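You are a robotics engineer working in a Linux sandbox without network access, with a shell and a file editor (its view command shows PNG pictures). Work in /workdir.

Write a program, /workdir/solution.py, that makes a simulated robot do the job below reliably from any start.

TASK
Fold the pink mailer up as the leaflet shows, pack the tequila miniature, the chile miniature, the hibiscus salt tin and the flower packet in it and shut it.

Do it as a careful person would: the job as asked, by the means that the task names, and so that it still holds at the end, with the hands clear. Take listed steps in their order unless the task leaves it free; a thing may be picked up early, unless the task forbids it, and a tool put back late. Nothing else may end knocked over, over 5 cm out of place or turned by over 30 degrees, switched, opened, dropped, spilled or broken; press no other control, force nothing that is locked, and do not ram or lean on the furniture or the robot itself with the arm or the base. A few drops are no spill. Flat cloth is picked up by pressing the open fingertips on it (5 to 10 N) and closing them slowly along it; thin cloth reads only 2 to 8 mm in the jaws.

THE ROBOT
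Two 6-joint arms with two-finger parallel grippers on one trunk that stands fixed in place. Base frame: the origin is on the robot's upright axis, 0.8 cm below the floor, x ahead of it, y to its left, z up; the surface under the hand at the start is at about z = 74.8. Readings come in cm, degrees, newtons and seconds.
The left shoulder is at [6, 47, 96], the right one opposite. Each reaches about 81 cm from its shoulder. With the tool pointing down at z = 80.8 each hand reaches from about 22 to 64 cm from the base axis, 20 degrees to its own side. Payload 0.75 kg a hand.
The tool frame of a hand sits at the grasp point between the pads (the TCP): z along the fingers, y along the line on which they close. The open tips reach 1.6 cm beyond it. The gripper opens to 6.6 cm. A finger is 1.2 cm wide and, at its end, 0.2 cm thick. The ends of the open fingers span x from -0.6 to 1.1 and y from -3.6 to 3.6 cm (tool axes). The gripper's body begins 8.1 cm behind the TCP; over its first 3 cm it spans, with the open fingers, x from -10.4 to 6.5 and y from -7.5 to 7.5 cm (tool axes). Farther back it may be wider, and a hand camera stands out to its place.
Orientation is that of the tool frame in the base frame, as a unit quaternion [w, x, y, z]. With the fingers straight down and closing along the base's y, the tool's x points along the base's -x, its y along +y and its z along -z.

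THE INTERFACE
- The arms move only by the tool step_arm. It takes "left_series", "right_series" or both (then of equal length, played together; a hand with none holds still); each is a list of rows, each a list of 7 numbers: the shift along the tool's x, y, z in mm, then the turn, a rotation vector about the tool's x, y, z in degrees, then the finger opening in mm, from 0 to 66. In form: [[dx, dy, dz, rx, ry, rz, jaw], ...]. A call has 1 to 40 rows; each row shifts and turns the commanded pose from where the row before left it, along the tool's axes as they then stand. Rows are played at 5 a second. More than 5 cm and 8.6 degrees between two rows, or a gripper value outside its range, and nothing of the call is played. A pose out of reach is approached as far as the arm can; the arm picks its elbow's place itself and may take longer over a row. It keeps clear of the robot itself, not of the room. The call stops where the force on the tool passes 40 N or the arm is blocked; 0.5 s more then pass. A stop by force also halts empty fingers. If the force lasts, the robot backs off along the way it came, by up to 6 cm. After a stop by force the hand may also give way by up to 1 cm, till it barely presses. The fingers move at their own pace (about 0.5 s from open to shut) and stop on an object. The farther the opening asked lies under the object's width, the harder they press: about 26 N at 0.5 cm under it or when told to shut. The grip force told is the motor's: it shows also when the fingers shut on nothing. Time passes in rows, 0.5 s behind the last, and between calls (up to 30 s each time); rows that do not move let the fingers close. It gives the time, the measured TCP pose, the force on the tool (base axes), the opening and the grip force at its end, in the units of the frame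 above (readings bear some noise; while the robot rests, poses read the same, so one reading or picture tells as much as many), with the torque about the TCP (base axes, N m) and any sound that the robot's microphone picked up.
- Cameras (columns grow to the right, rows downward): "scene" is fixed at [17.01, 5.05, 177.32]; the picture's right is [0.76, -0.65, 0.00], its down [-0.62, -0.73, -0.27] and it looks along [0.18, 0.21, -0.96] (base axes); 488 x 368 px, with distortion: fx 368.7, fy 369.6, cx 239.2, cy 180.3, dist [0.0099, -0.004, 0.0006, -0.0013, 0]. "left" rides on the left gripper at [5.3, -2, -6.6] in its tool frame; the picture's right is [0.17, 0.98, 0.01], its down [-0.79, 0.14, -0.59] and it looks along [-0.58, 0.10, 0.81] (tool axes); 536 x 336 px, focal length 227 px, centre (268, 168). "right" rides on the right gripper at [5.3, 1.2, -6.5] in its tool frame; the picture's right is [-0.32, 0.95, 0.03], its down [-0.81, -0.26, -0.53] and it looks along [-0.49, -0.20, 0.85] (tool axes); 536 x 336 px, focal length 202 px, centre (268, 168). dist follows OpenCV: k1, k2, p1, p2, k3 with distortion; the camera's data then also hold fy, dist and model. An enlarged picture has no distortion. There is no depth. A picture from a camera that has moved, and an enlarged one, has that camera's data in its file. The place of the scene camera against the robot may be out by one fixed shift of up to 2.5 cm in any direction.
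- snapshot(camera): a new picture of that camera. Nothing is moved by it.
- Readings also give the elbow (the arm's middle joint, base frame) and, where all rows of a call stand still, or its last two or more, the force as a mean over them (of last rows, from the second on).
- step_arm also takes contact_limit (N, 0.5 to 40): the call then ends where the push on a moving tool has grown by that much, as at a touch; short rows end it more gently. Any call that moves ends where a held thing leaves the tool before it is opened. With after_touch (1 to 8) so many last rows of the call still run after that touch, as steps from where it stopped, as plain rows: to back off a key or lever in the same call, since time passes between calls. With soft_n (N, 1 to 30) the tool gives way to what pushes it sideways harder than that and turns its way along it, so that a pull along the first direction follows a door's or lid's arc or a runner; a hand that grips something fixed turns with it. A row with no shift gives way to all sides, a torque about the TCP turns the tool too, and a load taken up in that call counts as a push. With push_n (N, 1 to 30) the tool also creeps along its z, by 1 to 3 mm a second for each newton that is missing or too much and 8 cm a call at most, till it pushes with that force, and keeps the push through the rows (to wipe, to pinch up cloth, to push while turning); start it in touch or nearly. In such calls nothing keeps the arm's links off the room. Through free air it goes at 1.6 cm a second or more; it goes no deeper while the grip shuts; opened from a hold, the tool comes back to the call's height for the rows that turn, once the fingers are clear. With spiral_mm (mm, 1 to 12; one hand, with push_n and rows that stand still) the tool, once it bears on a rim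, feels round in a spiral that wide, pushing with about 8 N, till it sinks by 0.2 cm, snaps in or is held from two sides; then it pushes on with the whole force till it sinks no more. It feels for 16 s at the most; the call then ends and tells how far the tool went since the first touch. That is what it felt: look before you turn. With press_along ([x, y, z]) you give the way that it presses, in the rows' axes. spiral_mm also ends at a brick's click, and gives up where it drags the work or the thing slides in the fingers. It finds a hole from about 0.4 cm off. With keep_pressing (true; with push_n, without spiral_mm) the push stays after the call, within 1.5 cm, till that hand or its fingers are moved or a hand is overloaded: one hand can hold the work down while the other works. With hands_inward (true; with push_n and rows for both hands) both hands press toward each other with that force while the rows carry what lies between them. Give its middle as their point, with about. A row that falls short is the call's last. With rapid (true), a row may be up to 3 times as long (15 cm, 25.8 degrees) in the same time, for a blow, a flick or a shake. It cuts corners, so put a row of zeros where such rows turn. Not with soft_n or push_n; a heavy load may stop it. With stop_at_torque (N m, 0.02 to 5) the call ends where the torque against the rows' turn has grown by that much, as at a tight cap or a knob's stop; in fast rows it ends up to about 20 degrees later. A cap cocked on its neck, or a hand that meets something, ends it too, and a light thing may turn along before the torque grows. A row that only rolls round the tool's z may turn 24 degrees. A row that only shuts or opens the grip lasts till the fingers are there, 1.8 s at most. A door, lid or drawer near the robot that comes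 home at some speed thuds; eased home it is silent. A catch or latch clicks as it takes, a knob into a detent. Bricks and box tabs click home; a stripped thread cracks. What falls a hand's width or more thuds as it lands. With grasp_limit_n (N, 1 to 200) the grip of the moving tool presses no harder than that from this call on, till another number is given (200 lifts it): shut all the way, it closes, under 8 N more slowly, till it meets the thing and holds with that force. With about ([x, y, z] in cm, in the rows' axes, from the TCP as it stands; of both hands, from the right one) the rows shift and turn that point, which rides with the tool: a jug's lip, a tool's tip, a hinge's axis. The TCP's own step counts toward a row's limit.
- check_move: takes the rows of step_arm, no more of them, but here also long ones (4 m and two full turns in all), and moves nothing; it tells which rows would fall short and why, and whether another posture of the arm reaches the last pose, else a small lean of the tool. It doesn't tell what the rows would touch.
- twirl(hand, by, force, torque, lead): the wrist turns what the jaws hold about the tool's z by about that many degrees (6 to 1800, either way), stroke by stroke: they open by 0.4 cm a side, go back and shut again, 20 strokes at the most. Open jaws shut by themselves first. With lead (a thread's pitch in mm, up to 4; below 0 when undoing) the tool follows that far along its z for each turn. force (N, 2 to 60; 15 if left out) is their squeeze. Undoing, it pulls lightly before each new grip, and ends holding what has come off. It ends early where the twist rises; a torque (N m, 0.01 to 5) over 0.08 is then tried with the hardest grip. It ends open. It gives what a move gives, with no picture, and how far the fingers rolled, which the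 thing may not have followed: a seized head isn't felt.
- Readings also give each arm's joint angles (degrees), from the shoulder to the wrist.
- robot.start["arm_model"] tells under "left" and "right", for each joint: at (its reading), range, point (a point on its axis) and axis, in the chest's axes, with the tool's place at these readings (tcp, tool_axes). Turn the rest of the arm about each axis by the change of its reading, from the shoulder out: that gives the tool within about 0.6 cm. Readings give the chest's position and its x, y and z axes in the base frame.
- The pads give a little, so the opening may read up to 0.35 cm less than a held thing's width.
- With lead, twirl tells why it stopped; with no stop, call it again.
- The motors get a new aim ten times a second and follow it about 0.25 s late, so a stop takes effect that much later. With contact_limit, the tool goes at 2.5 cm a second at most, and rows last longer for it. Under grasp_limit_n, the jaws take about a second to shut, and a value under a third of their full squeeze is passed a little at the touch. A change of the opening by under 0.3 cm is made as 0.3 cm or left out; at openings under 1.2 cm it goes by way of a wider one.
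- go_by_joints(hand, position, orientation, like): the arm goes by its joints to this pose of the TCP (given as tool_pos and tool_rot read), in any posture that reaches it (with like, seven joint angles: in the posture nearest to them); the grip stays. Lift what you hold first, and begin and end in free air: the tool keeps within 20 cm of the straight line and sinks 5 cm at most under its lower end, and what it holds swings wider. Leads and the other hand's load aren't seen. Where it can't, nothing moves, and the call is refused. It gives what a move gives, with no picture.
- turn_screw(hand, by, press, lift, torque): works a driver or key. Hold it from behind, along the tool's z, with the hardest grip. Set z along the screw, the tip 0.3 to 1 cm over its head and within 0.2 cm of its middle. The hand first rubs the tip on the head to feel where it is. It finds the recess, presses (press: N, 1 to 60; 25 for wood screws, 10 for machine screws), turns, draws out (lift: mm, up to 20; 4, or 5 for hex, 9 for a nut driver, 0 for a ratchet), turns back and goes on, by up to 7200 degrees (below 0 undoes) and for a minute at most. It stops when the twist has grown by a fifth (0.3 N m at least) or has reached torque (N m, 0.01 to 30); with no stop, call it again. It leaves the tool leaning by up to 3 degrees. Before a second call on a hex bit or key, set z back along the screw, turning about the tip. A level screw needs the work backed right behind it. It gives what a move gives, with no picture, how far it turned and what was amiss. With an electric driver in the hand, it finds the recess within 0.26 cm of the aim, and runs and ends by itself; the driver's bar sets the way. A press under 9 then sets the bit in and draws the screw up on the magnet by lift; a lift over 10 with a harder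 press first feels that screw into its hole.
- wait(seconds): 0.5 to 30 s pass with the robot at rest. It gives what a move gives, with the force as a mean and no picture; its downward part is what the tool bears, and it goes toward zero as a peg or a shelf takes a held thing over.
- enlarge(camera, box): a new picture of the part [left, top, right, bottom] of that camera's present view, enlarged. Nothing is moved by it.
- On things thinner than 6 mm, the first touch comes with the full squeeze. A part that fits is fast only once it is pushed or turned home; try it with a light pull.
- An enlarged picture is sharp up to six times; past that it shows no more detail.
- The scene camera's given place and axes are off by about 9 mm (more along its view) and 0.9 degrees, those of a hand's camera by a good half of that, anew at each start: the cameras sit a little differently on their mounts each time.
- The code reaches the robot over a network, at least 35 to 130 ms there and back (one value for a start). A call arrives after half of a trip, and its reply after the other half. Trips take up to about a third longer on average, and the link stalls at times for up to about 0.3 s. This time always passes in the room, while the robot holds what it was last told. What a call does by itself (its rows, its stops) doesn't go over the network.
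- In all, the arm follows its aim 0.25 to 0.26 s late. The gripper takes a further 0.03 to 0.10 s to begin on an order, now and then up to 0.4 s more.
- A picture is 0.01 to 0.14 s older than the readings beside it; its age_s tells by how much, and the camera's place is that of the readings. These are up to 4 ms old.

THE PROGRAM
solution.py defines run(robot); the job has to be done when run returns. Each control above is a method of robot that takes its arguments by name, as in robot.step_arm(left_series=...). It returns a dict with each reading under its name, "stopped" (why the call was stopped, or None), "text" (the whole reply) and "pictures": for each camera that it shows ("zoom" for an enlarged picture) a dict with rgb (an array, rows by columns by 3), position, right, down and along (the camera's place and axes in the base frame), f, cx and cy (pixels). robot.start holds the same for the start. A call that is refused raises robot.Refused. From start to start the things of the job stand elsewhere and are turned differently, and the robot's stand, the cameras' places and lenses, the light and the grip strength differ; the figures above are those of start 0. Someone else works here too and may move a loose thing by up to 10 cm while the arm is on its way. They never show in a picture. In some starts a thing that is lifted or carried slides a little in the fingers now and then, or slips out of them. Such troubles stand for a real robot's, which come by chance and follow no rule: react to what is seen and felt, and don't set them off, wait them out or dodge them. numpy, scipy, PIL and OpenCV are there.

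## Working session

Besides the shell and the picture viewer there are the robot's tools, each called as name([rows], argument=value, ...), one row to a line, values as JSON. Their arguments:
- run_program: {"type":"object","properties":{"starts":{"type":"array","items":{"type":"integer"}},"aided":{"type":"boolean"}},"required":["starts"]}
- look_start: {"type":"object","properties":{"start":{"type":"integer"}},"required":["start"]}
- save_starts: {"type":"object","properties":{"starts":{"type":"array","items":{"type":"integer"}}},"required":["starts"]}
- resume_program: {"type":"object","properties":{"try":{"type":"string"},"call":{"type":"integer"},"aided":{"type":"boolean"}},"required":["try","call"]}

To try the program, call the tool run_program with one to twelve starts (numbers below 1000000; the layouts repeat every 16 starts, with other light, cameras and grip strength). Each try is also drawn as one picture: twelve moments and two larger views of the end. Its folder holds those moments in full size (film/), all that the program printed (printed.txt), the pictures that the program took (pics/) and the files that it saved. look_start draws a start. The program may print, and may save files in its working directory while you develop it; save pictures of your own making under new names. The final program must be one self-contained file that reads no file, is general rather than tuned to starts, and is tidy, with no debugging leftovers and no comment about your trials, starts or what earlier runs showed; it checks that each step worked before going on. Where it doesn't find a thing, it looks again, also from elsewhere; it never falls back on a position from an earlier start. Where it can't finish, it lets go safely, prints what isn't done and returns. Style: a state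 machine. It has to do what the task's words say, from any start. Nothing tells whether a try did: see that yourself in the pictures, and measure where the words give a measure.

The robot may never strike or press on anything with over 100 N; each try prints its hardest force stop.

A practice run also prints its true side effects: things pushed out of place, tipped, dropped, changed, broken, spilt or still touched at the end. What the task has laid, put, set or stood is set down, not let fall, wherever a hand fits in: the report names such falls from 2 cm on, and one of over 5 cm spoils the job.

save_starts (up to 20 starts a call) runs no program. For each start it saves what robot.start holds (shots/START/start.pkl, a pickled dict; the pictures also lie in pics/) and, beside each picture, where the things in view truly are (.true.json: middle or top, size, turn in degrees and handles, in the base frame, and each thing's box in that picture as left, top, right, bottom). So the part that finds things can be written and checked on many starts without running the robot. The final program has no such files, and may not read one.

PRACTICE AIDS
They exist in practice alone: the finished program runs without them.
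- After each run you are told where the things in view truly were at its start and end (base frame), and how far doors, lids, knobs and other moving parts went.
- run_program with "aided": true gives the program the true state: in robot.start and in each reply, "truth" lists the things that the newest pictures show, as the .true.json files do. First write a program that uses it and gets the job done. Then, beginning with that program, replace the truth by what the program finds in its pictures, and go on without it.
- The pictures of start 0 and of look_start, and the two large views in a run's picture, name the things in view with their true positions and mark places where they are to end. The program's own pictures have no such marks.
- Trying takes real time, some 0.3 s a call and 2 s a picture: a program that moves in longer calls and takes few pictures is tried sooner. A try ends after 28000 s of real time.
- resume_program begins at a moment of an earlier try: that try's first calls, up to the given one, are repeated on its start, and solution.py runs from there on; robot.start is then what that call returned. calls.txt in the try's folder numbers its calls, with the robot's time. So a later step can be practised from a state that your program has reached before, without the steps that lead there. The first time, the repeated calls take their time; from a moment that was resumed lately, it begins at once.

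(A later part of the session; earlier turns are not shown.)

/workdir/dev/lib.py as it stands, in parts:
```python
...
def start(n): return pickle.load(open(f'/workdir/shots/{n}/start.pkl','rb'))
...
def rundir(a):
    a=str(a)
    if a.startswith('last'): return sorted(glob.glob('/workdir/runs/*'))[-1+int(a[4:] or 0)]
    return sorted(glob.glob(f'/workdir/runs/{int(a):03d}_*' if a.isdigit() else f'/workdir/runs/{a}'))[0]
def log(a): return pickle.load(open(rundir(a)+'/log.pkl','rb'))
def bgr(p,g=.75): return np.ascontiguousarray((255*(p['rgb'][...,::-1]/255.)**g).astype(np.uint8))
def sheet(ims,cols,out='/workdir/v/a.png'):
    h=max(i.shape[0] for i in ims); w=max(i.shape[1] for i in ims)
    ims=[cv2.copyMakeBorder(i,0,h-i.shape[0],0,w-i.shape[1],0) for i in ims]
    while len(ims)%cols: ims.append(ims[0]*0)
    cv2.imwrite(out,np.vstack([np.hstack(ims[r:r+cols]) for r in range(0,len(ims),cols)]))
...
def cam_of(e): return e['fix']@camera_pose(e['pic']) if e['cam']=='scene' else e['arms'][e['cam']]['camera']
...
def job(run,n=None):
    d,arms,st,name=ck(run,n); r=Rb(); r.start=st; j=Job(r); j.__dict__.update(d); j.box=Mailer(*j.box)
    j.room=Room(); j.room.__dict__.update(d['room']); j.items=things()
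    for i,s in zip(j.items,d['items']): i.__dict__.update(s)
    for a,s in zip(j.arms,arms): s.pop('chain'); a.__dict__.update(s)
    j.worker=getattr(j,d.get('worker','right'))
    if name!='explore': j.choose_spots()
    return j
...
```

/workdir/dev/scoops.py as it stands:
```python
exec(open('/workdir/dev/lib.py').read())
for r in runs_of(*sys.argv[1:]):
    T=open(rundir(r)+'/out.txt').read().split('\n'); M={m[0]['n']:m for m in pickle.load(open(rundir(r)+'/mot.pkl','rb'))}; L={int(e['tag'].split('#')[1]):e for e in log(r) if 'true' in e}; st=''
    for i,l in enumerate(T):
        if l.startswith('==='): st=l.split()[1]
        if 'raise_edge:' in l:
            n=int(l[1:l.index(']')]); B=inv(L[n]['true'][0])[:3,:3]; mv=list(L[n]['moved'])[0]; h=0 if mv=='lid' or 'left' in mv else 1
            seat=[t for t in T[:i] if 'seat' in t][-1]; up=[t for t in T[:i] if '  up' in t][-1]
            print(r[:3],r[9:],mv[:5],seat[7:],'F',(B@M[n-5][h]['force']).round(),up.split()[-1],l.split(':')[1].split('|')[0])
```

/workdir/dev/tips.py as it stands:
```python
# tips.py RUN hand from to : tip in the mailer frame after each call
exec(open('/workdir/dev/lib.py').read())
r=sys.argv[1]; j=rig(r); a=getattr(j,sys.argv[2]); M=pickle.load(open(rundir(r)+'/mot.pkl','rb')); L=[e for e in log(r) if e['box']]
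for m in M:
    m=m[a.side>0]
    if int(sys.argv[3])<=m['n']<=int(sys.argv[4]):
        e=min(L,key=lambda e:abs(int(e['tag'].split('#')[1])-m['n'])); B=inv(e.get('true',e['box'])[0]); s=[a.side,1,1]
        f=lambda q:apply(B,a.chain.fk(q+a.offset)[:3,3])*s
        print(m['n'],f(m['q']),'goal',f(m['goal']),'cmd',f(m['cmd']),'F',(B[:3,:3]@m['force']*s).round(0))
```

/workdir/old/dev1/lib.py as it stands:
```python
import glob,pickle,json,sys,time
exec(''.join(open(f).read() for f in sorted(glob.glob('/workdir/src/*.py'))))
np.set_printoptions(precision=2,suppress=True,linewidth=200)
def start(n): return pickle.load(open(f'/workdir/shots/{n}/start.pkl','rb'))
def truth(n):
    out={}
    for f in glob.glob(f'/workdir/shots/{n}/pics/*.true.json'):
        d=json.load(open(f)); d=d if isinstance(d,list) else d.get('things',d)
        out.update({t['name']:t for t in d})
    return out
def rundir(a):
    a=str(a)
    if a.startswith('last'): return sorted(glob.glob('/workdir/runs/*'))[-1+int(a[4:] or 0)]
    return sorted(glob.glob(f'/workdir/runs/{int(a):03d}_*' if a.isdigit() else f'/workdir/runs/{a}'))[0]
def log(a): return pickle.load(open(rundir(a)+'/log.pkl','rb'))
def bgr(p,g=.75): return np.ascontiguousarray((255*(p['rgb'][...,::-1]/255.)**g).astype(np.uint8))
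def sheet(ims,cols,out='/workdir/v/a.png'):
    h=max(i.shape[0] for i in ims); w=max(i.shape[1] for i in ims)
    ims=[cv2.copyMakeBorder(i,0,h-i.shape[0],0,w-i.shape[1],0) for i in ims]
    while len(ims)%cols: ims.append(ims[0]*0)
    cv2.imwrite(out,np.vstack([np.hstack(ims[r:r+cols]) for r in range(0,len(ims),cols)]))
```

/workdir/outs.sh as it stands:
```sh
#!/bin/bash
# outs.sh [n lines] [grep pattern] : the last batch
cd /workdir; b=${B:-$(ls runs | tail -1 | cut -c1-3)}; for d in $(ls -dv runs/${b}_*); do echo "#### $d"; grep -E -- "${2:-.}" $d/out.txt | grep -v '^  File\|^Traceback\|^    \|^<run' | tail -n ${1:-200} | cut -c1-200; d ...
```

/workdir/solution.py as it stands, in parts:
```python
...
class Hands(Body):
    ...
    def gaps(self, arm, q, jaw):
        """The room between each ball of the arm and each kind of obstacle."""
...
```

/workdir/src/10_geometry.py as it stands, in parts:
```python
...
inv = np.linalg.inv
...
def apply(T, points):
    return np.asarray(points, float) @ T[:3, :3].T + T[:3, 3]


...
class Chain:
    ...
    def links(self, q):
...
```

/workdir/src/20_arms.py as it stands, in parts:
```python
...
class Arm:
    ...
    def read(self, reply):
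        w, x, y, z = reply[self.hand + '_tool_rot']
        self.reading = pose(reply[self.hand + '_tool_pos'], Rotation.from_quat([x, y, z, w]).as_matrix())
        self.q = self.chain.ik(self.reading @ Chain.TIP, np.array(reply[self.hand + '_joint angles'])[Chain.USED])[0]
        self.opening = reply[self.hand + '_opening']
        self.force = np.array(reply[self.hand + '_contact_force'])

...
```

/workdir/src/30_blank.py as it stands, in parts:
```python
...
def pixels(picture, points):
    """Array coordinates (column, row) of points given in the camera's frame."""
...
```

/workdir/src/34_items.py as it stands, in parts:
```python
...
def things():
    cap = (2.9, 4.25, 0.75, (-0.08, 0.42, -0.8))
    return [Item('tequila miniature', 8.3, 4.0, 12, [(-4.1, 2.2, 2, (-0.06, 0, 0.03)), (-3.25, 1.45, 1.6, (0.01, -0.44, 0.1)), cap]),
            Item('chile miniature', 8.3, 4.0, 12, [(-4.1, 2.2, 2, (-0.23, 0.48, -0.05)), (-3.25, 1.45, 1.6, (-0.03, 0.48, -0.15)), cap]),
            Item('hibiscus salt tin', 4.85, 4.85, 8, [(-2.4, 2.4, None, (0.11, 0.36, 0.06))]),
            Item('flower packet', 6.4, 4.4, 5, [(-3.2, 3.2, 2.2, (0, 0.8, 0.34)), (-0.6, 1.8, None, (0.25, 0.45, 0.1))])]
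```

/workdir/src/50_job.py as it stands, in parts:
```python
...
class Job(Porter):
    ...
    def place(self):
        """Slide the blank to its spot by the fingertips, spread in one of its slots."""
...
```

```bash
cd /workdir && sed -i 's/(0.11, 0.36, 0.06)/(0.14, 0.35, 0.05)/' src/34_items.py; B=074 ./outs.sh 400 'raise_edge|raise_side|TROUBLE' | grep -v "hibis" | cut -c1-110; python3 dev/scoops.py 74 | grep front
```

```text
#### runs/074_start4
[322] raise_edge: LID=6 | [-0.  -0.2  0.3]
[346] raise_edge: FW=14 | [0.1 0.3 0.8]
TROUBLE back_ear stopped in row 19 (right hand): the arm was blocked; the commanded pose is now the measured o
TROUBLE back_ear stopped in row 20 (right hand): the arm was blocked; the commanded pose is now the measured o
#### runs/074_start6
TROUBLE clear the right hand cannot reach [50.4 -8.6 83.5]
TROUBLE clear the right hand cannot reach [50.4 -8.6 83.5]
TROUBLE clear the right hand cannot reach [50.4 -8.6 83.5]
TROUBLE clear the right hand cannot reach [50.4 -8.6 83.5]
TROUBLE clear the right hand cannot reach [50.4 -8.6 83.5]
TROUBLE clear the right hand cannot reach [50.4 -8.6 83.5]
TROUBLE clear the right hand cannot reach [50.4 -8.6 83.5]
TROUBLE clear the right hand cannot reach [50.4 -8.6 83.5]
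TROUBLE clear the right hand cannot reach [50.4 -8.6 83.5]
TROUBLE clear the right hand cannot reach [50.4 -8.6 83.5]
#### runs/074_start8
[212] raise_edge: LID=8 | [ 0.1 -0.3  0.1]
[235] raise_edge: FW=3 | [0.  0.2 0.7]
[251] raise_edge: FW=6 | [0.  0.1 0.4]
[266] raise_edge: FW=22 | [0.1 0.1 0.2]
=== raise_side at call 367, 563s, cpu 20
[380] raise_edge: RWT=6 RIW=14 | [-0.3 -0.  -0.6]
[385] raise_side: ROW=34 RWT=18 RIW=30 | [-0.2  0.3 -0. ]
[390] raise_side: RFE=91 RBE=90 ROW=90 RWT=60 RIW=32 | [ 0.  -0.   0.2]
=== raise_side at call 437, 684s, cpu 21
[449] raise_edge: LWT=16 LIW=3 | [0.2 0.1 0.2]
[454] raise_side: LOW=35 LWT=34 LIW=11 | [ 0.1  0.1 -0. ]
[459] raise_side: LFE=90 LBE=90 LOW=90 LWT=75 LIW=14 | [ 0.   0.1 -0.2]
#### runs/074_start16
TROUBLE clear the flower packet is not where it was
[196] raise_edge: LID=8 | [-0.  -0.3  0.4]
[221] raise_edge: FW=0 | [0.  0.1 0.2]
[236] raise_edge: FW=0 | [0.  0.1 0.2]
[249] raise_edge: FW=0 | [0.  0.1 0.4]
[267] raise_edge: FW=0 | [0.1 0.3 0.6]
[281] raise_edge: FW=6 | [0.1 0.1 0.5]
TROUBLE front_wall the front wall does not come up
[313] raise_edge: FW=22 | [0. 0. 0.]
=== raise_side at call 408, 650s, cpu 22
[420] raise_edge: RWT=7 RIW=11 | [-0.3 -0.  -0.2]
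[425] raise_side: ROW=32 RWT=21 RIW=27 | [-0.2  0.1 -0.2]
[430] raise_side: RFE=93 RBE=90 ROW=90 RWT=63 RIW=28 | [ 0.  -0.   0.1]
=== raise_side at call 486, 786s, cpu 23
[500] raise_edge: LWT=14 LIW=4 | [0.3 0.  0.5]
[505] raise_side: LOW=32 LWT=32 LIW=13 | [ 0.4  0.5 -0.2]
[510] raise_side: LFE=90 LBE=90 LOW=90 LWT=73 LIW=15 | [0. 0. 0.]
#### runs/074_start17
[159] raise_edge: LID=6 | [-0.  -0.3  0.7]
[181] raise_edge: FW=3 | [0.1 0.1 0.3]
[193] raise_edge: FW=18 | [0.1 0.2 0.5]
=== raise_side at call 295, 493s, cpu 25
[307] raise_edge: RWT=10 RIW=6 | [-0.4  0.  -0.5]
[312] raise_side: ROW=34 RWT=27 RIW=19 | [-0.2  0.3  0.8]
[317] raise_side: RFE=91 RBE=91 ROW=90 RWT=69 RIW=20 | [ 0.1 -0.  -0.2]
=== raise_side at call 363, 610s, cpu 26
[376] raise_edge: LWT=13 LIW=-1 | [ 0.3 -0.1  0.7]
[381] raise_side: LOW=31 LWT=34 LIW=10 | [0.6 0.6 0.1]
[386] raise_side: LFE=90 LBE=90 LOW=90 LWT=81 LIW=10 | [-0.1  0.2 -0.9]
#### runs/074_start18
TROUBLE clear the tequila miniature is not where it was
[691] raise_edge: LID=8 | [-0.  -0.4  0.2]
[716] raise_edge: FW=7 | [0.  0.1 0.6]
[730] raise_edge: FW=20 | [0.1 0.2 0.9]
=== raise_side at call 831, 1193s, cpu 28
[845] raise_edge: LBE=-6 RWT=-1 RIW=19 | [-0.2 -0.1 -0.6]
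[850] raise_side: ROW=0 RWT=-2 RIW=14 | [-0.1  0.2  0.4]
TROUBLE raise_side the right outer wall stands at 0 degrees
[866] raise_side: ROW=0 RWT=-2 RIW=14 | [-0.   0.1  0.3]
TROUBLE raise_side the right outer wall stands at 0 degrees
#### runs/074_start21
[157] raise_edge: LID=4 | [-0.  -0.3  0.4]
[183] raise_edge: FW=20 | [0.1 0.2 0.8]
=== raise_side at call 283, 474s, cpu 16
[294] raise_edge: RWT=6 RIW=11 | [-0.2 -0.  -0.3]
[299] raise_side: ROW=35 RWT=20 RIW=26 | [-0.3  0.3  0.3]
[304] raise_side: RFE=91 RBE=91 ROW=90 RWT=64 RIW=28 | [-0.   0.  -0.1]
=== raise_side at call 364, 612s, cpu 17
[378] raise_edge: LWT=5 LIW=14 | [0.2 0.1 0.5]
[383] raise_side: LOW=34 LWT=16 LIW=30 | [ 0.3  0.2 -0.6]
[388] raise_side: LFE=90 LBE=90 LOW=90 LWT=58 LIW=35 | [-0.  0. -0.]
08:52
074 16 front [-0.18 -0.22] F [ -4. -14.   9.] -1.03  FW=0 
074 16 front [-0.19 -0.22] F [ -3. -16.   8.] -1.2  FW=0 
074 16 front [-0.14 -0.21] F [ -1. -10.   7.] -0.99  FW=0 
074 16 front [-0.17 -0.05] F [ 2. -5. 15.] -1.4  FW=0 
074 16 front [-0.23 -0.21] F [-0. -8. 10.] -1.34  FW=6 
074 16 front [-0.16 -0.23] F [ -3. -14.  14.] -0.49  FW=22 
074 17 front [-0.01 -0.23] F [ -4. -15.   9.] -1.14  FW=3 
074 17 front [ 0.   -0.21] F [ -4. -14.  10.] -0.4  FW=18 
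074 18 front [-0.27 -0.31] F [ -2. -14.  10.] -1.02  FW=7 
074 18 front [-0.27 -0.28] F [ 0. -8.  9.] -0.21  FW=20 
074 21 front [-0.16 -0.21] F [ -5. -19.  10.] -0.53  FW=20 
074 4 front [-0.08 -0.24] F [ -5. -16.  13.] -0.34  FW=14 
074 8 front [-0.15 -0.28] F [ -0. -11.   9.] -1.14  FW=3 
074 8 front [-0.14 -0.26] F [ -0. -11.  10.] -1.37  FW=6 
074 8 front [-0.2  -0.27] F [ -1. -14.  13.] -0.5  FW=22 
```

```bash
cd /workdir && python3 dev/scoops.py 72 | grep front; cat dev/x31.py; tail -32 runs/073_start1/out.txt | cut -c1-150; grep -E "===|aside|rake|TROUBLE|slot" runs/074_start18/out.txt | head -40 | cut -c1-120
```

```text
072 1 front [-0.03 -0.28] F [ -3. -12.   7.] -1.12  FW=0 
072 1 front [-0.05 -0.25] F [ -5. -18.  10.] -1.1  FW=0 
072 1 front [ 0.01 -0.28] F [ -0. -10.   7.] -0.9  FW=0 
072 1 front [-0.02 -0.1 ] F [ -1. -13.  12.] -1.45  FW=0 
072 1 front [-0.04 -0.28] F [ 0. -9. 11.] -1.33  FW=0 
072 2 front [-0.25 -0.28] F [ -1. -13.   9.] -0.41  FW=20 
072 3 front [-0.14 -0.19] F [-0. -9.  9.] -0.08  FW=18 
072 7 front [-0.09 -0.21] F [ -5. -18.  12.] -0.29  FW=17 
FIRST=None; STOP='back_wall'
_trace=Hands.trace
def trace(self,arm,*keys,finger=0,step=1.0,**o):
    if step!=0.7: return _trace(self,arm,*keys,finger=finger,step=step,**o)
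    rows=self.rows(arm,keys,finger,0.35)
    for i,r in enumerate(rows[:11]):
        self.play({arm:[r]}); closeup(self,arm,finger,f'rise{i}',30); T=self.robot.fresh
        note('   ',i,self.tip_of(arm,finger),apply(inv(self.box.place)@arm.aim,Y*arm.side*finger*1.7)[1:],(self.box.place[:3,:3].T@arm.force).round(),T.get('front wall',{}).get('now'),T.get('pink mailer',{}).get('centre'),arm.opening)
    self.play({arm:rows[11:]})
Hands.trace=trace
[161] front_wall:  | [ 0.1  0.1 -0.2]
  land [-0.5  -0.27]
  edge [-0.04 -0.26]
  seat [-0.04 -0.27]
    0 [  2.87 -12.09  -0.29] [-12.08  -0.3 ] [ -4. -22.   7.] 0.8 [36.0, 8.2, 75.1] 3.2
    1 [  2.87 -12.08  -0.29] [-12.06   0.03] [  2. -10.  -2.] 0.8 [36.0, 8.2, 75.1] 3.24
    2 [  2.87 -12.08  -0.24] [-12.05   0.36] [  3. -10.  -6.] 1.3 [36.0, 8.2, 75.1] 3.18
    3 [  2.86 -12.1   -0.04] [-11.99   0.68] [  4. -10.  -7.] 3.0 [36.0, 8.2, 75.1] 3.18
    4 [  2.88 -12.08   0.15] [-11.94   1.01] [  3. -10.  -7.] 5.0 [36.0, 8.2, 75.1] 3.18
    5 [  2.88 -12.07   0.32] [-11.85   1.33] [ 3. -8. -8.] 6.6 [36.0, 8.2, 75.1] 3.18
    6 [  2.89 -12.05   0.54] [-11.77   1.64] [ 3. -8. -7.] 8.4 [36.0, 8.2, 75.1] 3.16
    7 [  2.87 -11.97   0.98] [-11.65   1.95] [  1. -12.  -6.] 12.7 [36.0, 8.2, 75.1] 3.18
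    8 [  2.89 -11.97   1.07] [-11.53   2.26] [  1. -11.  -6.] 13.6 [36.0, 8.3, 75.1] 3.16
    9 [  2.86 -11.91   1.27] [-11.38   2.55] [  1. -13.  -6.] 15.6 [36.0, 8.3, 75.1] 3.18
    10 [  2.86 -11.86   1.42] [-11.22   2.84] [  2. -13.  -7.] 17.0 [36.0, 8.3, 75.1] 3.18
  up [1.79 3.83] -0.36
[194] raise_edge: FW=19 | [-0.  0. -0.]
[199] front_wall: FW=134 | [ 0. -0.  0.]
=== back_wall at call 200, 300s, cpu 1
=== explore at call 41, 79s, cpu 7
=== clear at call 63, 107s, cpu 11
aside tequila miniature [ 39.41  41.55 103.  ] 3.0
TROUBLE clear the tequila miniature is not where it was
aside tequila miniature [ 35.13  42.3  105.  ] 3.0
=== clear at call 97, 148s, cpu 13
aside chile miniature [ 47.5  -13.77 150.  ] 3.0
=== clear at call 116, 179s, cpu 15
aside flower packet [ 30.21 -12.68 -62.  ] 3.0
=== clear at call 133, 201s, cpu 16
=== place at call 133, 201s, cpu 16
slot (-9.2, 3.1, 0, 0, 90, -90, 0) (24, np.float64(0.8618193915384562))
=== place at call 169, 252s, cpu 16
slot (-9.2, 3.1, 0, 0, 90, -90, 0) (24, 1)
=== place at call 209, 305s, cpu 17
slot (-9.2, 3.1, 0, 0, 90, -90, 0) (24, np.float64(0.8742500564891349))
=== place at call 248, 360s, cpu 18
slot (-9.2, 3.1, 0, 0, 90, -90, 0) (24, np.float64(0.9584495440104737))
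=== place at call 285, 412s, cpu 19
slot (-9.2, 3.1, 0, 0, 90, -90, 0) (24, np.float64(0.9482943380848621))
=== place at call 359, 493s, cpu 20
slot (-9.2, 3.1, 0, 0, 90, -90, 0) (24, np.float64(0.9178131466851129))
=== place at call 396, 546s, cpu 20
slot (-9.2, 3.1, 0, 0, 90, -90, 0) (24, np.float64(0.9843501822582261))
=== place at call 430, 597s, cpu 21
slot (-9.2, 3.1, 0, 0, 90, -90, 0) (24, 1)
=== place at call 468, 650s, cpu 22
slot (-9.2, 3.1, 0, 0, 90, -90, 0) (24, np.float64(0.8817132218984776))
=== place at call 505, 703s, cpu 22
slot (-9.2, 3.1, 0, 0, 90, -90, 0) (24, 1)
=== place at call 542, 755s, cpu 23
slot (-9.2, 3.1, 0, 0, 90, -90, 0) (24, 1)
=== place at call 581, 810s, cpu 24
slot (-9.2, 3.1, 0, 0, 90, -90, 0) (24, np.float64(0.971983601523697))
=== place at call 628, 870s, cpu 24
slot (-9.2, 3.1, 0, 0, 90, -90, 0) (24, 1)
=== place at call 670, 925s, cpu 25
=== lift_lid at call 670, 925s, cpu 25
=== front_wall at call 693, 955s, cpu 26
=== back_wall at call 742, 1022s, cpu 26
```

```bash
cd /workdir && awk '/=== place at call 133/,/=== place at call 248/' runs/074_start18/out.txt | cut -c1-110 | grep -v "place:"; B=074 ./outs.sh 400 'slot|hauled' | grep -v start18 | awk '/####/{c=0} {c++; if(c<9)print}' | cut -c1-60 | head -60
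```

```text
=== place at call 133, 201s, cpu 16
slot (-9.2, 3.1, 0, 0, 90, -90, 0) (24, np.float64(0.8618193915384562))
  tap 0.0 [-9.17  3.06 -0.17]
[146] haul:  | [ 0.2 -0.7 -0.9]
  hauled 0.0 [-9.09  3.06 -0.17]
[150] haul:  | [-0.1  0.1  0.3]
  hauled 0.0 [-9.13  3.07 -0.2 ]
[154] haul:  | [-0.2 -0.   0.5]
  hauled 0.0 [-9.19  3.05 -0.19]
=== place at call 169, 252s, cpu 16
slot (-9.2, 3.1, 0, 0, 90, -90, 0) (24, 1)
  tap 0.0 [-9.04  3.15 -0.24]
[183] haul:  | [0.3 0.7 0.2]
  hauled 0.0 [-9.15  3.15 -0.22]
[187] haul:  | [ 0.3 -0.2  0.6]
  hauled 0.0 [-9.15  3.14 -0.2 ]
[191] haul:  | [-0.3 -0.4 -0.5]
  hauled 0.0 [-9.21  3.17 -0.18]
[195] haul:  | [-0.3 -0.4 -0.6]
  hauled 0.0 [-9.17  3.14 -0.18]
=== place at call 209, 305s, cpu 17
slot (-9.2, 3.1, 0, 0, 90, -90, 0) (24, np.float64(0.8742500564891349))
  tap 0.0 [-9.03  3.11 -0.23]
[224] haul:  | [ 0.4 -0.1  0.8]
  hauled 0.0 [-9.17  3.12 -0.23]
[228] haul:  | [0.1 0.3 0.2]
  hauled 0.0 [-9.17  3.09 -0.19]
[232] haul:  | [ 0.1 -0.1  0.2]
  hauled 0.0 [-9.15  3.11 -0.18]
=== place at call 248, 360s, cpu 18
#### runs/074_start4
slot (-9.2, 3.1, 0, 0, 90, -90, 0) (24, 1)
  hauled 0.0 [-9.14  3.23 -0.24]
  hauled 0.02 [-9.13  3.22 -0.2 ]
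  hauled 0.04 [-9.16  3.21 -0.21]
slot (-9.2, 3.1, 0, 0, 90, -90, 0) (24, np.float64(0.9880738
  hauled 0.0 [-9.25  3.09 -0.23]
  hauled 0.0 [-9.25  3.06 -0.23]
#### runs/074_start6
#### runs/074_start8
slot (-9.2, 3.1, 0, 0, 90, -90, 0) (24, np.float64(0.9639547
  hauled 0.0 [-9.19  3.09 -0.05]
  hauled 0.0 [-9.24  3.08 -0.08]
  hauled 0.0 [-9.19  3.08 -0.07]
slot (-9.2, 3.1, 0, 0, 90, -90, 0) (24, np.float64(0.9882111
  hauled 0.0 [-9.24  3.06 -0.11]
  hauled 0.0 [-9.22  3.08 -0.07]
#### runs/074_start16
slot (-9.2, 3.1, 0, 0, 90, 90, 0) (24, np.float64(0.97776710
  hauled 0.04 [-9.22  3.07 -0.2 ]
  hauled 0.12 [-9.21  2.87 -0.08]
  hauled 0.12 [-9.19  2.4  -0.1 ]
  hauled 0.12 [-9.18  2.49 -0.11]
#### runs/074_start17
slot (-9.2, 3.1, 0, 0, 90, -90, 0) (24, 1)
  hauled 0.04 [-9.2   3.01 -0.21]
  hauled 0.04 [-9.22  2.95 -0.17]
  hauled 0.11 [-9.26  2.89 -0.11]
slot (-9.2, 3.1, 0, 0, 90, -90, 0) (24, np.float64(0.8618193
  hauled 0.0 [-9.09  3.06 -0.17]
  hauled 0.0 [-9.13  3.07 -0.2 ]
#### runs/074_start21
slot (-9.2, 3.1, 0, 0, 90, -90, 0) (24, np.float64(0.8655163
  hauled 0.0 [-9.17  3.12 -0.2 ]
  hauled 0.0 [-9.15  3.16 -0.19]
  hauled 0.0 [-9.15  3.16 -0.16]
08:53
```

```bash
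cd /workdir && for s in 18 4 8 17 21 16; do echo $s; grep -B1 -E "=== place" runs/074_start$s/out.txt | grep "place:" | cut -c1-50 | tr '\n' ' '; echo; done; python3 dev/tips.py 074_start18 left 154 168;  python3 dev/tips.py 074_start18 right 156 166; cat > /tmp/a.py <<'E'
exec(open('/workdir/dev/lib.py').read())
L=log('074_start18')
ims=[cv2.resize(bgr(e['pic']),(450,300)) for e in L if 151<int(e['tag'].split('#')[1])<170]
sheet(ims,3)
E
python3 /tmp/a.py
```

```text
18
[169] place:  | [ 1.6  2.6 -1.4] [209] place:  | [1.8 0.4 0.7] [248] place:  | [1.8 2.1 0.5] [285] place:  | [1.  0.5 0.8] [359] place:  | [2.6 2.4 2.1] [396] place:  | [2.7 2.7 5.9] [430] place:  | [2.3 2.9 9.4] [468] place:  | [1.6 0.2 0.2] [505] place:  | [1.8 2.9 5.1] [542] place:  | [1.9 2.7 4. ] [581] place:  | [1.5 1.5 1.6] [628] place:  | [ 3.1  2.2 12.3] [670] place:  | [ 1.3  0.3 -1.9] 
4
[124] place:  | [1.8 1.9 2.6] [162] place:  | [1.6 2.6 1.6] [197] place: ROW=3 RWT=2 | [2.3 3.  4.5] [230] place: ROW=3 | [2.1 3.4 2.8] [266] place:  | [1.2 0.3 0.7] [302] place:  | [ 0.9  0.5 -0.4] 
8
[155] place:  | [1.5 1.6 2.1] [192] place:  | [ 1.1  0.8 -2.3] 
17
[136] place:  | [-0.1  0.1  0.9] 
21
[135] place:  | [ 1.   0.5 -0.3] 
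16
[177] place:  | [ 0.   0.  -0.1] 
155 [-9.18  3.09 -0.17] goal [-9.19  3.05 -0.19] cmd [-9.32  3.01  0.04] F [10.  6.  0.]
156 [-9.17  3.09 -0.16] goal [-9.19  3.05 -0.19] cmd [-9.32  3.01  0.04] F [9. 6. 1.]
157 [-9.17  3.09 -0.16] goal [-9.19  3.05 -0.19] cmd [-9.32  3.01  0.04] F [9. 6. 2.]
158 [-9.17  3.09 -0.16] goal [-9.19  3.05 -0.19] cmd [-9.32  3.01  0.04] F [9. 6. 1.]
159 [-9.17  3.09 -0.16] goal [-9.19  3.05 -0.19] cmd [-9.32  3.01  0.04] F [9. 6. 0.]
160 [-9.19  3.21 -0.19] goal [-9.19  3.05 -0.19] cmd [-9.32  3.01  0.04] F [8. 6. 1.]
161 [-7.53  0.78 -0.19] goal [-7.53  0.62 -0.19] cmd [-7.66  0.59  0.04] F [9. 6. 0.]
162 [-7.53  0.78 -0.19] goal [-7.53  0.78 -0.19] cmd [-7.66  0.76  0.03] F [10.  6.  2.]
163 [-7.28  1.26  0.13] goal [-7.53  0.78  1.81] cmd [-7.93  0.59  2.69] F [ -8.  -6. -13.]
164 [-7.43  1.18  0.72] goal [-7.53  0.78  1.81] cmd [-7.93  0.59  2.69] F [-5. -4. -8.]
165 [-7.57  1.06  1.21] goal [-7.53  0.78  1.81] cmd [-7.93  0.59  2.69] F [-3. -2. -5.]
166 [ 9.66 31.01 30.09] goal [ 9.54 31.2  29.84] cmd [ 9.78 31.19 30.04] F [-6.  2.  3.]
156 [-2.87 -4.24  2.29] goal [-3. -4.  2.] cmd [-2.96 -3.82  1.83] F [-3. -9.  2.]
157 [-2.96 -4.22  0.73] goal [-3.  -4.   0.5] cmd [-2.95 -3.83  0.33] F [-3. -7.  5.]
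158 [-2.95 -4.15  0.48] goal [-3.  -4.   0.5] cmd [-3.02 -3.76  0.08] F [-3. -8.  4.]
159 [-2.93 -4.05  0.43] goal [-3.  -4.   0.5] cmd [-3.08 -3.76  0.06] F [-3. -8.  3.]
160 [-2.93 -3.77  0.38] goal [-3.  -4.   0.1] cmd [-3.64 -5.18 -2.56] F [-2. -8. 18.]
161 [-4.42 -6.47  0.38] goal [-4.48 -6.72  0.1 ] cmd [-5.09 -7.92 -2.56] F [-3. -8. 17.]
162 [-4.42 -6.47  0.38] goal [-4.48 -6.72  0.1 ] cmd [-5.09 -7.92 -2.56] F [-3. -8. 18.]
163 [-4.49 -6.36  0.42] goal [-4.48 -6.72  0.1 ] cmd [-5.09 -7.92 -2.56] F [-2. -6. 18.]
164 [-4.41 -6.3   0.7 ] goal [-4.49 -6.36  0.42] cmd [-4.29 -6.28  0.56] F [-0. -2.  1.]
165 [-4.44 -6.45  2.31] goal [-4.49 -6.36  2.42] cmd [-4.33 -6.35  2.87] F [ 4.  8. -6.]
166 [-4.46 -6.46  2.45] goal [-4.49 -6.36  2.42] cmd [-4.33 -6.35  2.87] F [ 4.  8. -5.]
```

View /workdir/v/a.png

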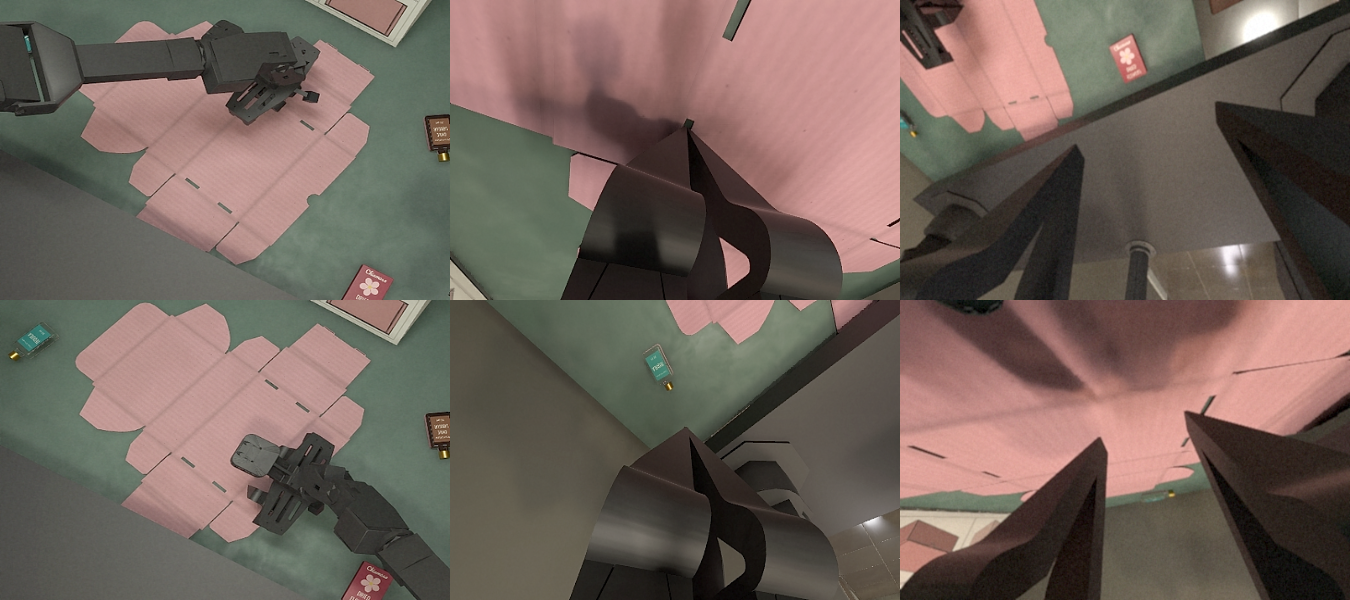

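```bash
cd /workdir && awk '/=== back_ear/,0' runs/074_start18/out.txt | cut -c1-130 | head -24; python3 dev/tips.py 074_start18 right 845 852; awk '/=== turn/,0' runs/074_start4/out.txt | cut -c1-130 | head -24; cat > /tmp/a.py <<'E'
exec(open('/workdir/dev/lib.py').read())
L=log('074_start18')
ims=[cv2.resize(bgr(e['pic']),(450,300)) for e in L if 842<int(e['tag'].split('#')[1])<851]
L=[e for e in log('074_start4') if e['tag'].startswith(('recover','steady'))]
ims+=[cv2.resize(bgr(e['pic']),(450,300)) for e in L[3:6]]
sheet(ims,3)
E
python3 /tmp/a.py
```

```text
=== back_ear at call 813, 1150s, cpu 27
  pinch 0.19
[824] steady: BW=91 LLW=-2 | [-0.1  0.8  0.8]
[831] fold_ear: RBE=88 | [-0.1 -0.2 -0.6]
=== raise_side at call 831, 1193s, cpu 28
  land [-0.37 -0.13]
  edge [-0.08 -0.24]
  seat [-0.04 -0.28]
  up [3.36 5.07] -0.59
[845] raise_edge: LBE=-6 RWT=-1 RIW=19 | [-0.2 -0.1 -0.6]
[850] raise_side: ROW=0 RWT=-2 RIW=14 | [-0.1  0.2  0.4]
TROUBLE raise_side the right outer wall stands at 0 degrees
[857] recover:  | [ 0.1 -0.   0.1]
[861] recover:  | [0. 0. 0.]
[866] raise_side: ROW=0 RWT=-2 RIW=14 | [-0.   0.1  0.3]
TROUBLE raise_side the right outer wall stands at 0 degrees
[875] recover: BW=87 | [ 0.2 -0.1  1.5]
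[880] recover:  | [ 0.  -0.1  0.4]
846 [23.07 -1.58  2.36] goal [23.6 -1.7  2. ] cmd [23.94 -1.67  1.61] F [-1.  1.  2.]
847 [16.3  -1.83  8.26] goal [16.3  -1.97  8.22] cmd [16.04 -1.63  8.89] F [ 2. -1. -6.]
851 [16.15 -1.85  8.32] goal [16.3  -1.97  8.22] cmd [16.04 -1.63  8.89] F [ 1. -1. -4.]
852 [16.15 -1.79  8.34] goal [16.15 -1.85  8.32] cmd [16.17 -1.64  8.44] F [ 3. -3. -2.]
=== turn at call 382, 577s, cpu 22
[385] turn:  | [0.  0.  0.1]
  pinch 0.18
[394] turn:  | [-0.   0.2 -0.2]
[398] haul:  | [-0.  -0.   0.7]
[402] haul:  | [-0.3 -0.1  0.1]
=== turn at call 405, 599s, cpu 22
[408] turn:  | [-0.   0.3  0.2]
=== front_ear at call 408, 599s, cpu 22
  pinch 0.18
[418] front_ear: FW=89 | [-0.1  0.2 -0.2]
[425] fold_ear: RFE=90 | [-0.1  0.1  0.7]
[431] front_ear: FW=87 | [ 0.   0.3 -0.4]
=== back_ear at call 431, 643s, cpu 23
  pinch 0.18
[441] steady: BW=91 | [-0.   0.9  0.9]
   >> 442 the right wrist leant on something, up to 27 N
   >> 442 stopped in row 19 (right hand): the arm was blocked; the commanded pose is now the measured one
TROUBLE back_ear stopped in row 19 (right hand): the arm was blocked; the commanded pose is now the measured one
   >> 443 the right forearm leant on something, up to 4 N
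   >> 446 the right wrist leant on something, up to 8 N
[449] recover:  | [-0.1 -0.3 -0.5]
[453] recover:  | [-0.  -0.   0.3]
   >> 454 the right wrist leant on something, up to 33 N
```

View /workdir/v/a.png

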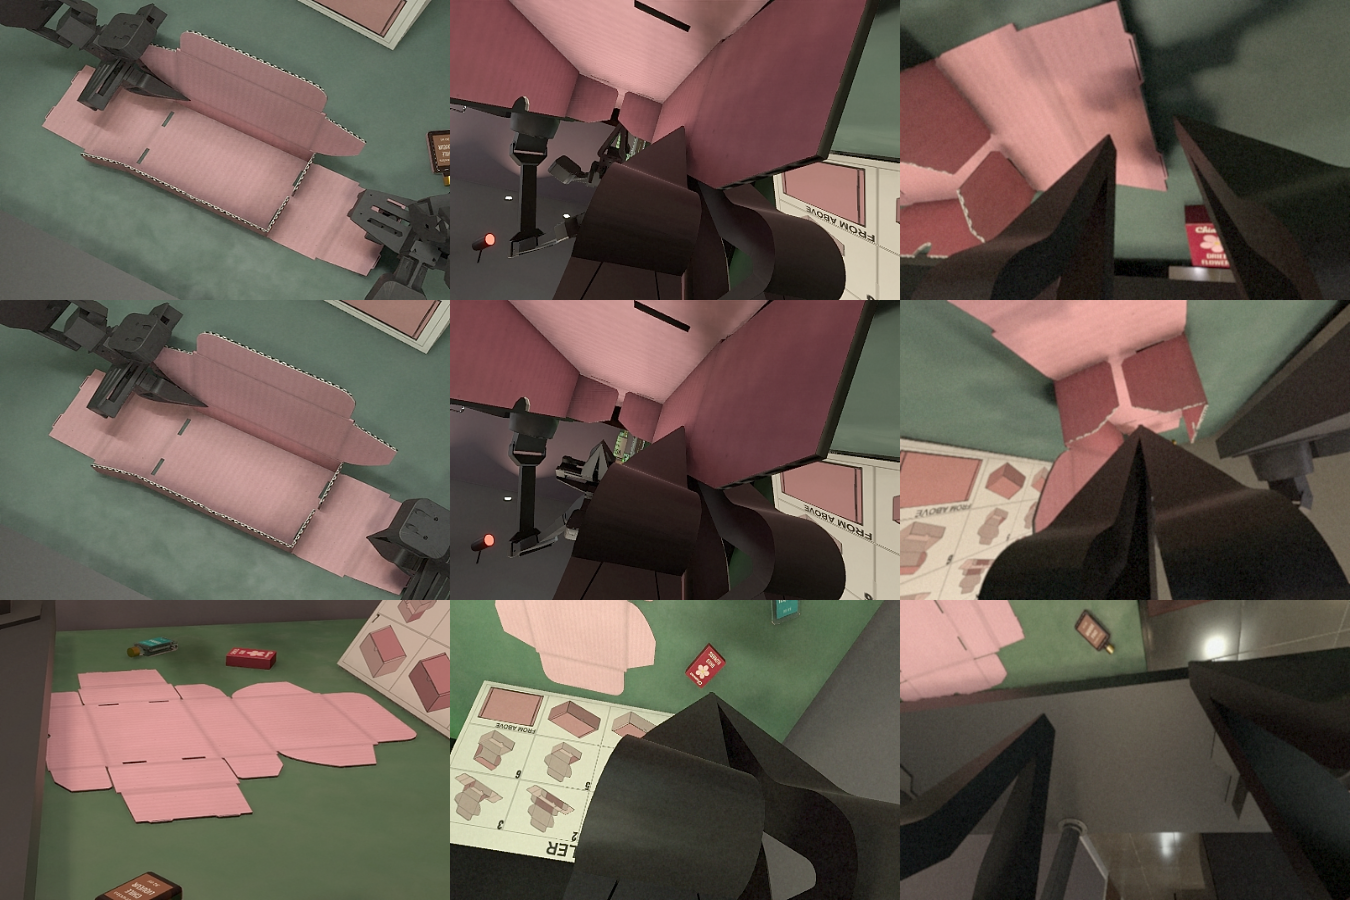

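```bash
cd /workdir && cat > /tmp/a.py <<'E'
exec(open('/workdir/dev/lib.py').read())
r='074_start4'; j=job(r); M={m[0]['n']:m for m in pickle.load(open(rundir(r)+'/mot.pkl','rb'))}
print(j.room.turn,j.room.near,j.room.right,j.room.left,j.table,j.box.place[:3,3])
for n in (441,442,443,446,454):
    q=M[n][1]['q']+j.right.offset; F,_,J=j.right.chain.links(q); g=j.gaps(j.right,q,0)
    print(n,q.round(),'tip',F[:3,3].round(),'wrist',J[4].round(),J[3].round(),'elbow',J[2].round(),{k:(round(v.min(),1),v.argmin()) for k,v in g.items() if v.min()<6},M[n][1]['force'])
L=[e for e in log(r) if 446<int(e['tag'].split('#')[1])<450]
ims=[cv2.resize(bgr(e['pic']),(450,300)) for e in L]+[cv2.resize(bgr(j.robot.start['pictures']['scene']),(450,300))]
print(sorted(glob.glob(rundir(r)+'/film/*'))[-3:]); ims+=[cv2.resize(cv2.imread(f),(450,300)) for f in sorted(glob.glob(rundir(r)+'/film/*'))[-2:]]
sheet(ims,3)
E
python3 /tmp/a.py; B=074 ./outs.sh 400 'leant' | cut -c1-80; B=072 ./outs.sh 400 'leant' | cut -c1-80
```

```text
4.5 15.745369769477149 -25.573011357581052 66.81830069849715 74.33250659828848 [35.84  9.9  74.63]
#### runs/074_start4
   >> 442 the right wrist leant on something, up to 27 N
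   >> 443 the right forearm leant on something, up to 4 N
   >> 446 the right wrist leant on something, up to 8 N
   >> 454 the right wrist leant on something, up to 33 N
#### runs/074_start6
#### runs/074_start8
#### runs/074_start16
#### runs/074_start17
#### runs/074_start18
#### runs/074_start21
08:55
#### runs/072_start0
#### runs/072_start1
#### runs/072_start2
#### runs/072_start3
#### runs/072_start5
#### runs/072_start7
08:55Traceback (most recent call last):
  File "/tmp/a.py", line 5, in <module>
    q=M[n][1]['q']+j.right.offset; F,_,J=j.right.chain.links(q); g=j.gaps(j.right,q,0)
      ~^^^
KeyError: 441
```

View /workdir/v/a.png

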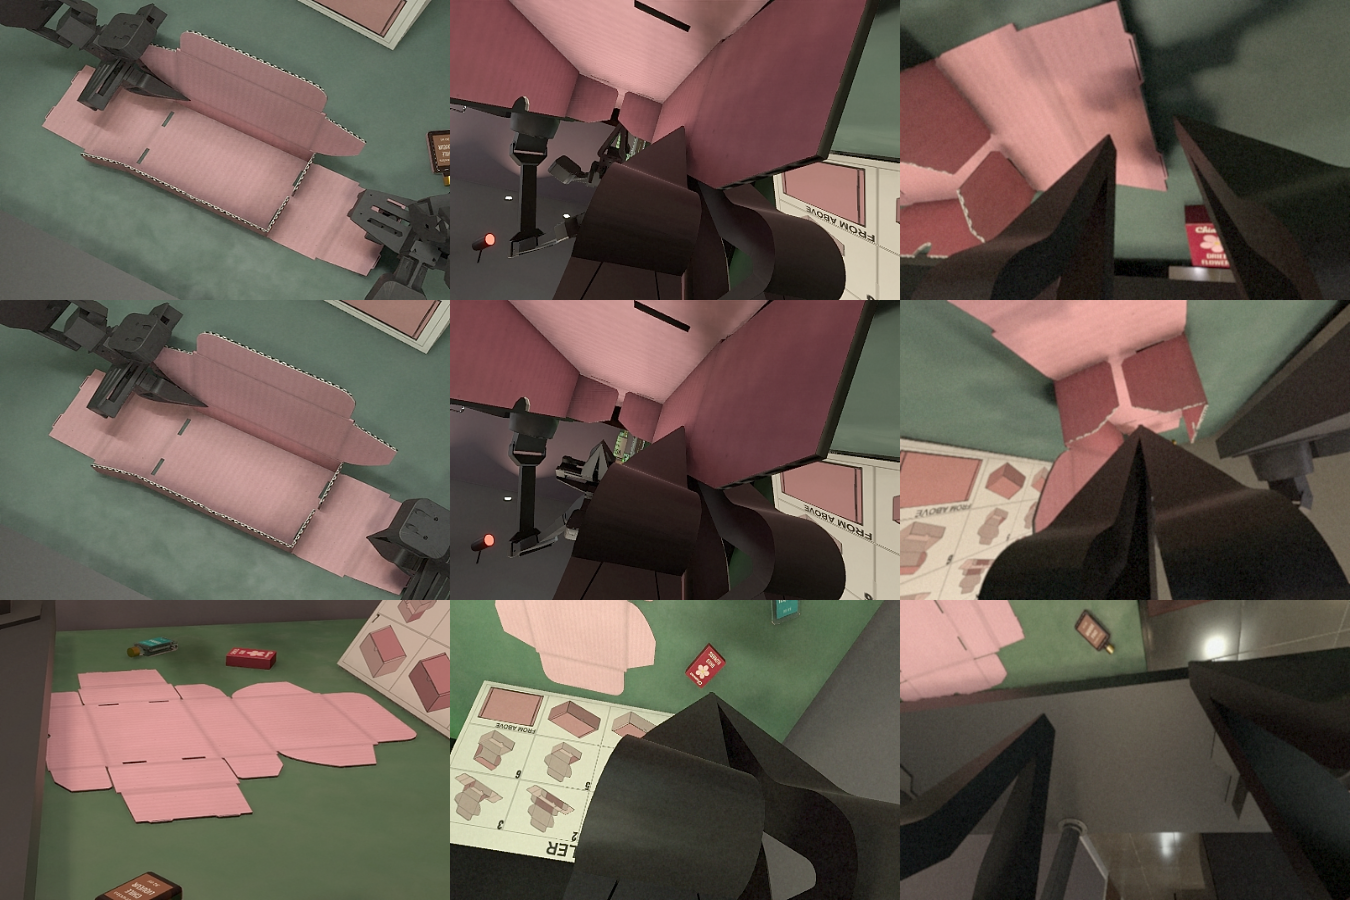

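```bash
cd /workdir && sed -i 's/(441,442/(442/' /tmp/a.py && python3 /tmp/a.py
```

```text
4.5 15.745369769477149 -25.573011357581052 66.81830069849715 74.33250659828848 [35.84  9.9  74.63]
442 [  30.   48.   69.   60.   73. -115.] tip [44. -5. 85.] wrist [ 52. -21.  98.] [ 44. -25. 102.] elbow [ 29. -34. 111.] {'mailer': (np.float64(0.5), np.int64(12)), 'room': (np.float64(5.7), np.int64(40))} [ 3.9  4.8 -2. ]
443 [  30.   48.   69.   60.   72. -115.] tip [44. -5. 86.] wrist [ 52. -21.  98.] [ 44. -25. 102.] elbow [ 29. -34. 112.] {'mailer': (np.float64(0.5), np.int64(12)), 'room': (np.float64(5.7), np.int64(40))} [10.4  6.9 -3.5]
446 [  25.   44.   69.   58.   77. -113.] tip [46. -9. 89.] wrist [ 54. -25. 102.] [ 45. -29. 106.] elbow [ 29. -36. 113.] {'mailer': (np.float64(4.2), np.int64(12)), 'room': (np.float64(5.7), np.int64(39))} [ 4.9  3.2 -3.4]
454 [  30.   50.   69.   60.   70. -116.] tip [44. -5. 84.] wrist [ 52. -20.  96.] [ 44. -25. 101.] elbow [ 29. -34. 111.] {'mailer': (np.float64(0.6), np.int64(13)), 'room': (np.float64(5.1), np.int64(40))} [ 8.7 10.2 -6.4]
['/workdir/runs/074_start4/film/09_437s.png', '/workdir/runs/074_start4/film/10_573s.png', '/workdir/runs/074_start4/film/11_689s.png']
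```

View /workdir/v/a.png

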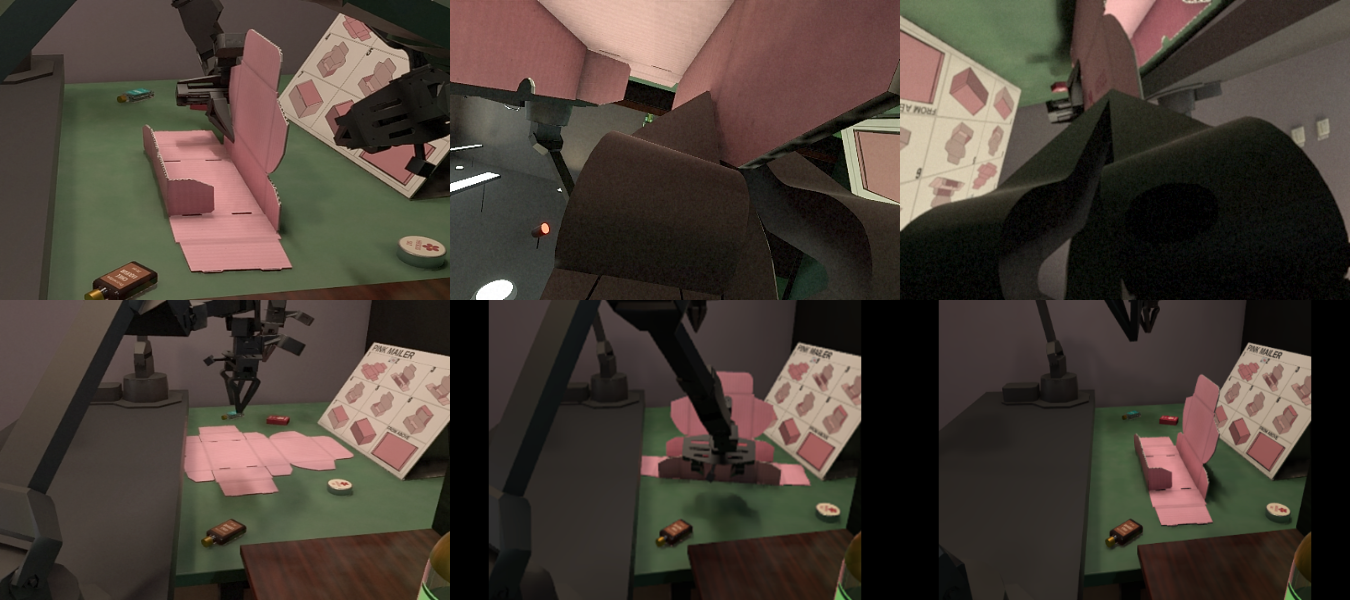

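```bash
cd /workdir && ls runs/074_start4 | grep -v ck_; cat > /tmp/a.py <<'E'
exec(open('/workdir/dev/lib.py').read())
r='074_start4'; j=job(r); W=np.array([[52,-21,98],[44,-25,102],[52,-21,93]],float)
ims=[]
for e in log(r):
    if e['cam']=='scene': continue
    p=apply(inv(cam_of(e)),W); u=pixels(e['pic'],p)
    if (p[:,2]>8).all() and (u>20).all() and (u<(516,190)).all() and (not ims or abs(u-u0).max()>25):
        im=bgr(e['pic'],.6); u0=u
        for x in u: cv2.circle(im,x.astype(int),5,(0,255,255),1)
        ims.append(cv2.resize(im,(450,282)))
print(len(ims)); sheet(ims[:9],3)
E
python3 /tmp/a.py
```

```text
calls.txt
film
film.png
log.pkl
mot.pkl
out.txt
pics
printed.txt
solution.py
0Traceback (most recent call last):
  File "/tmp/a.py", line 11, in <module>
    print(len(ims)); sheet(ims[:9],3)
                     ~~~~~^^^^^^^^^^^
  File "<string>", line 18, in sheet
ValueError: max() iterable argument is empty
```

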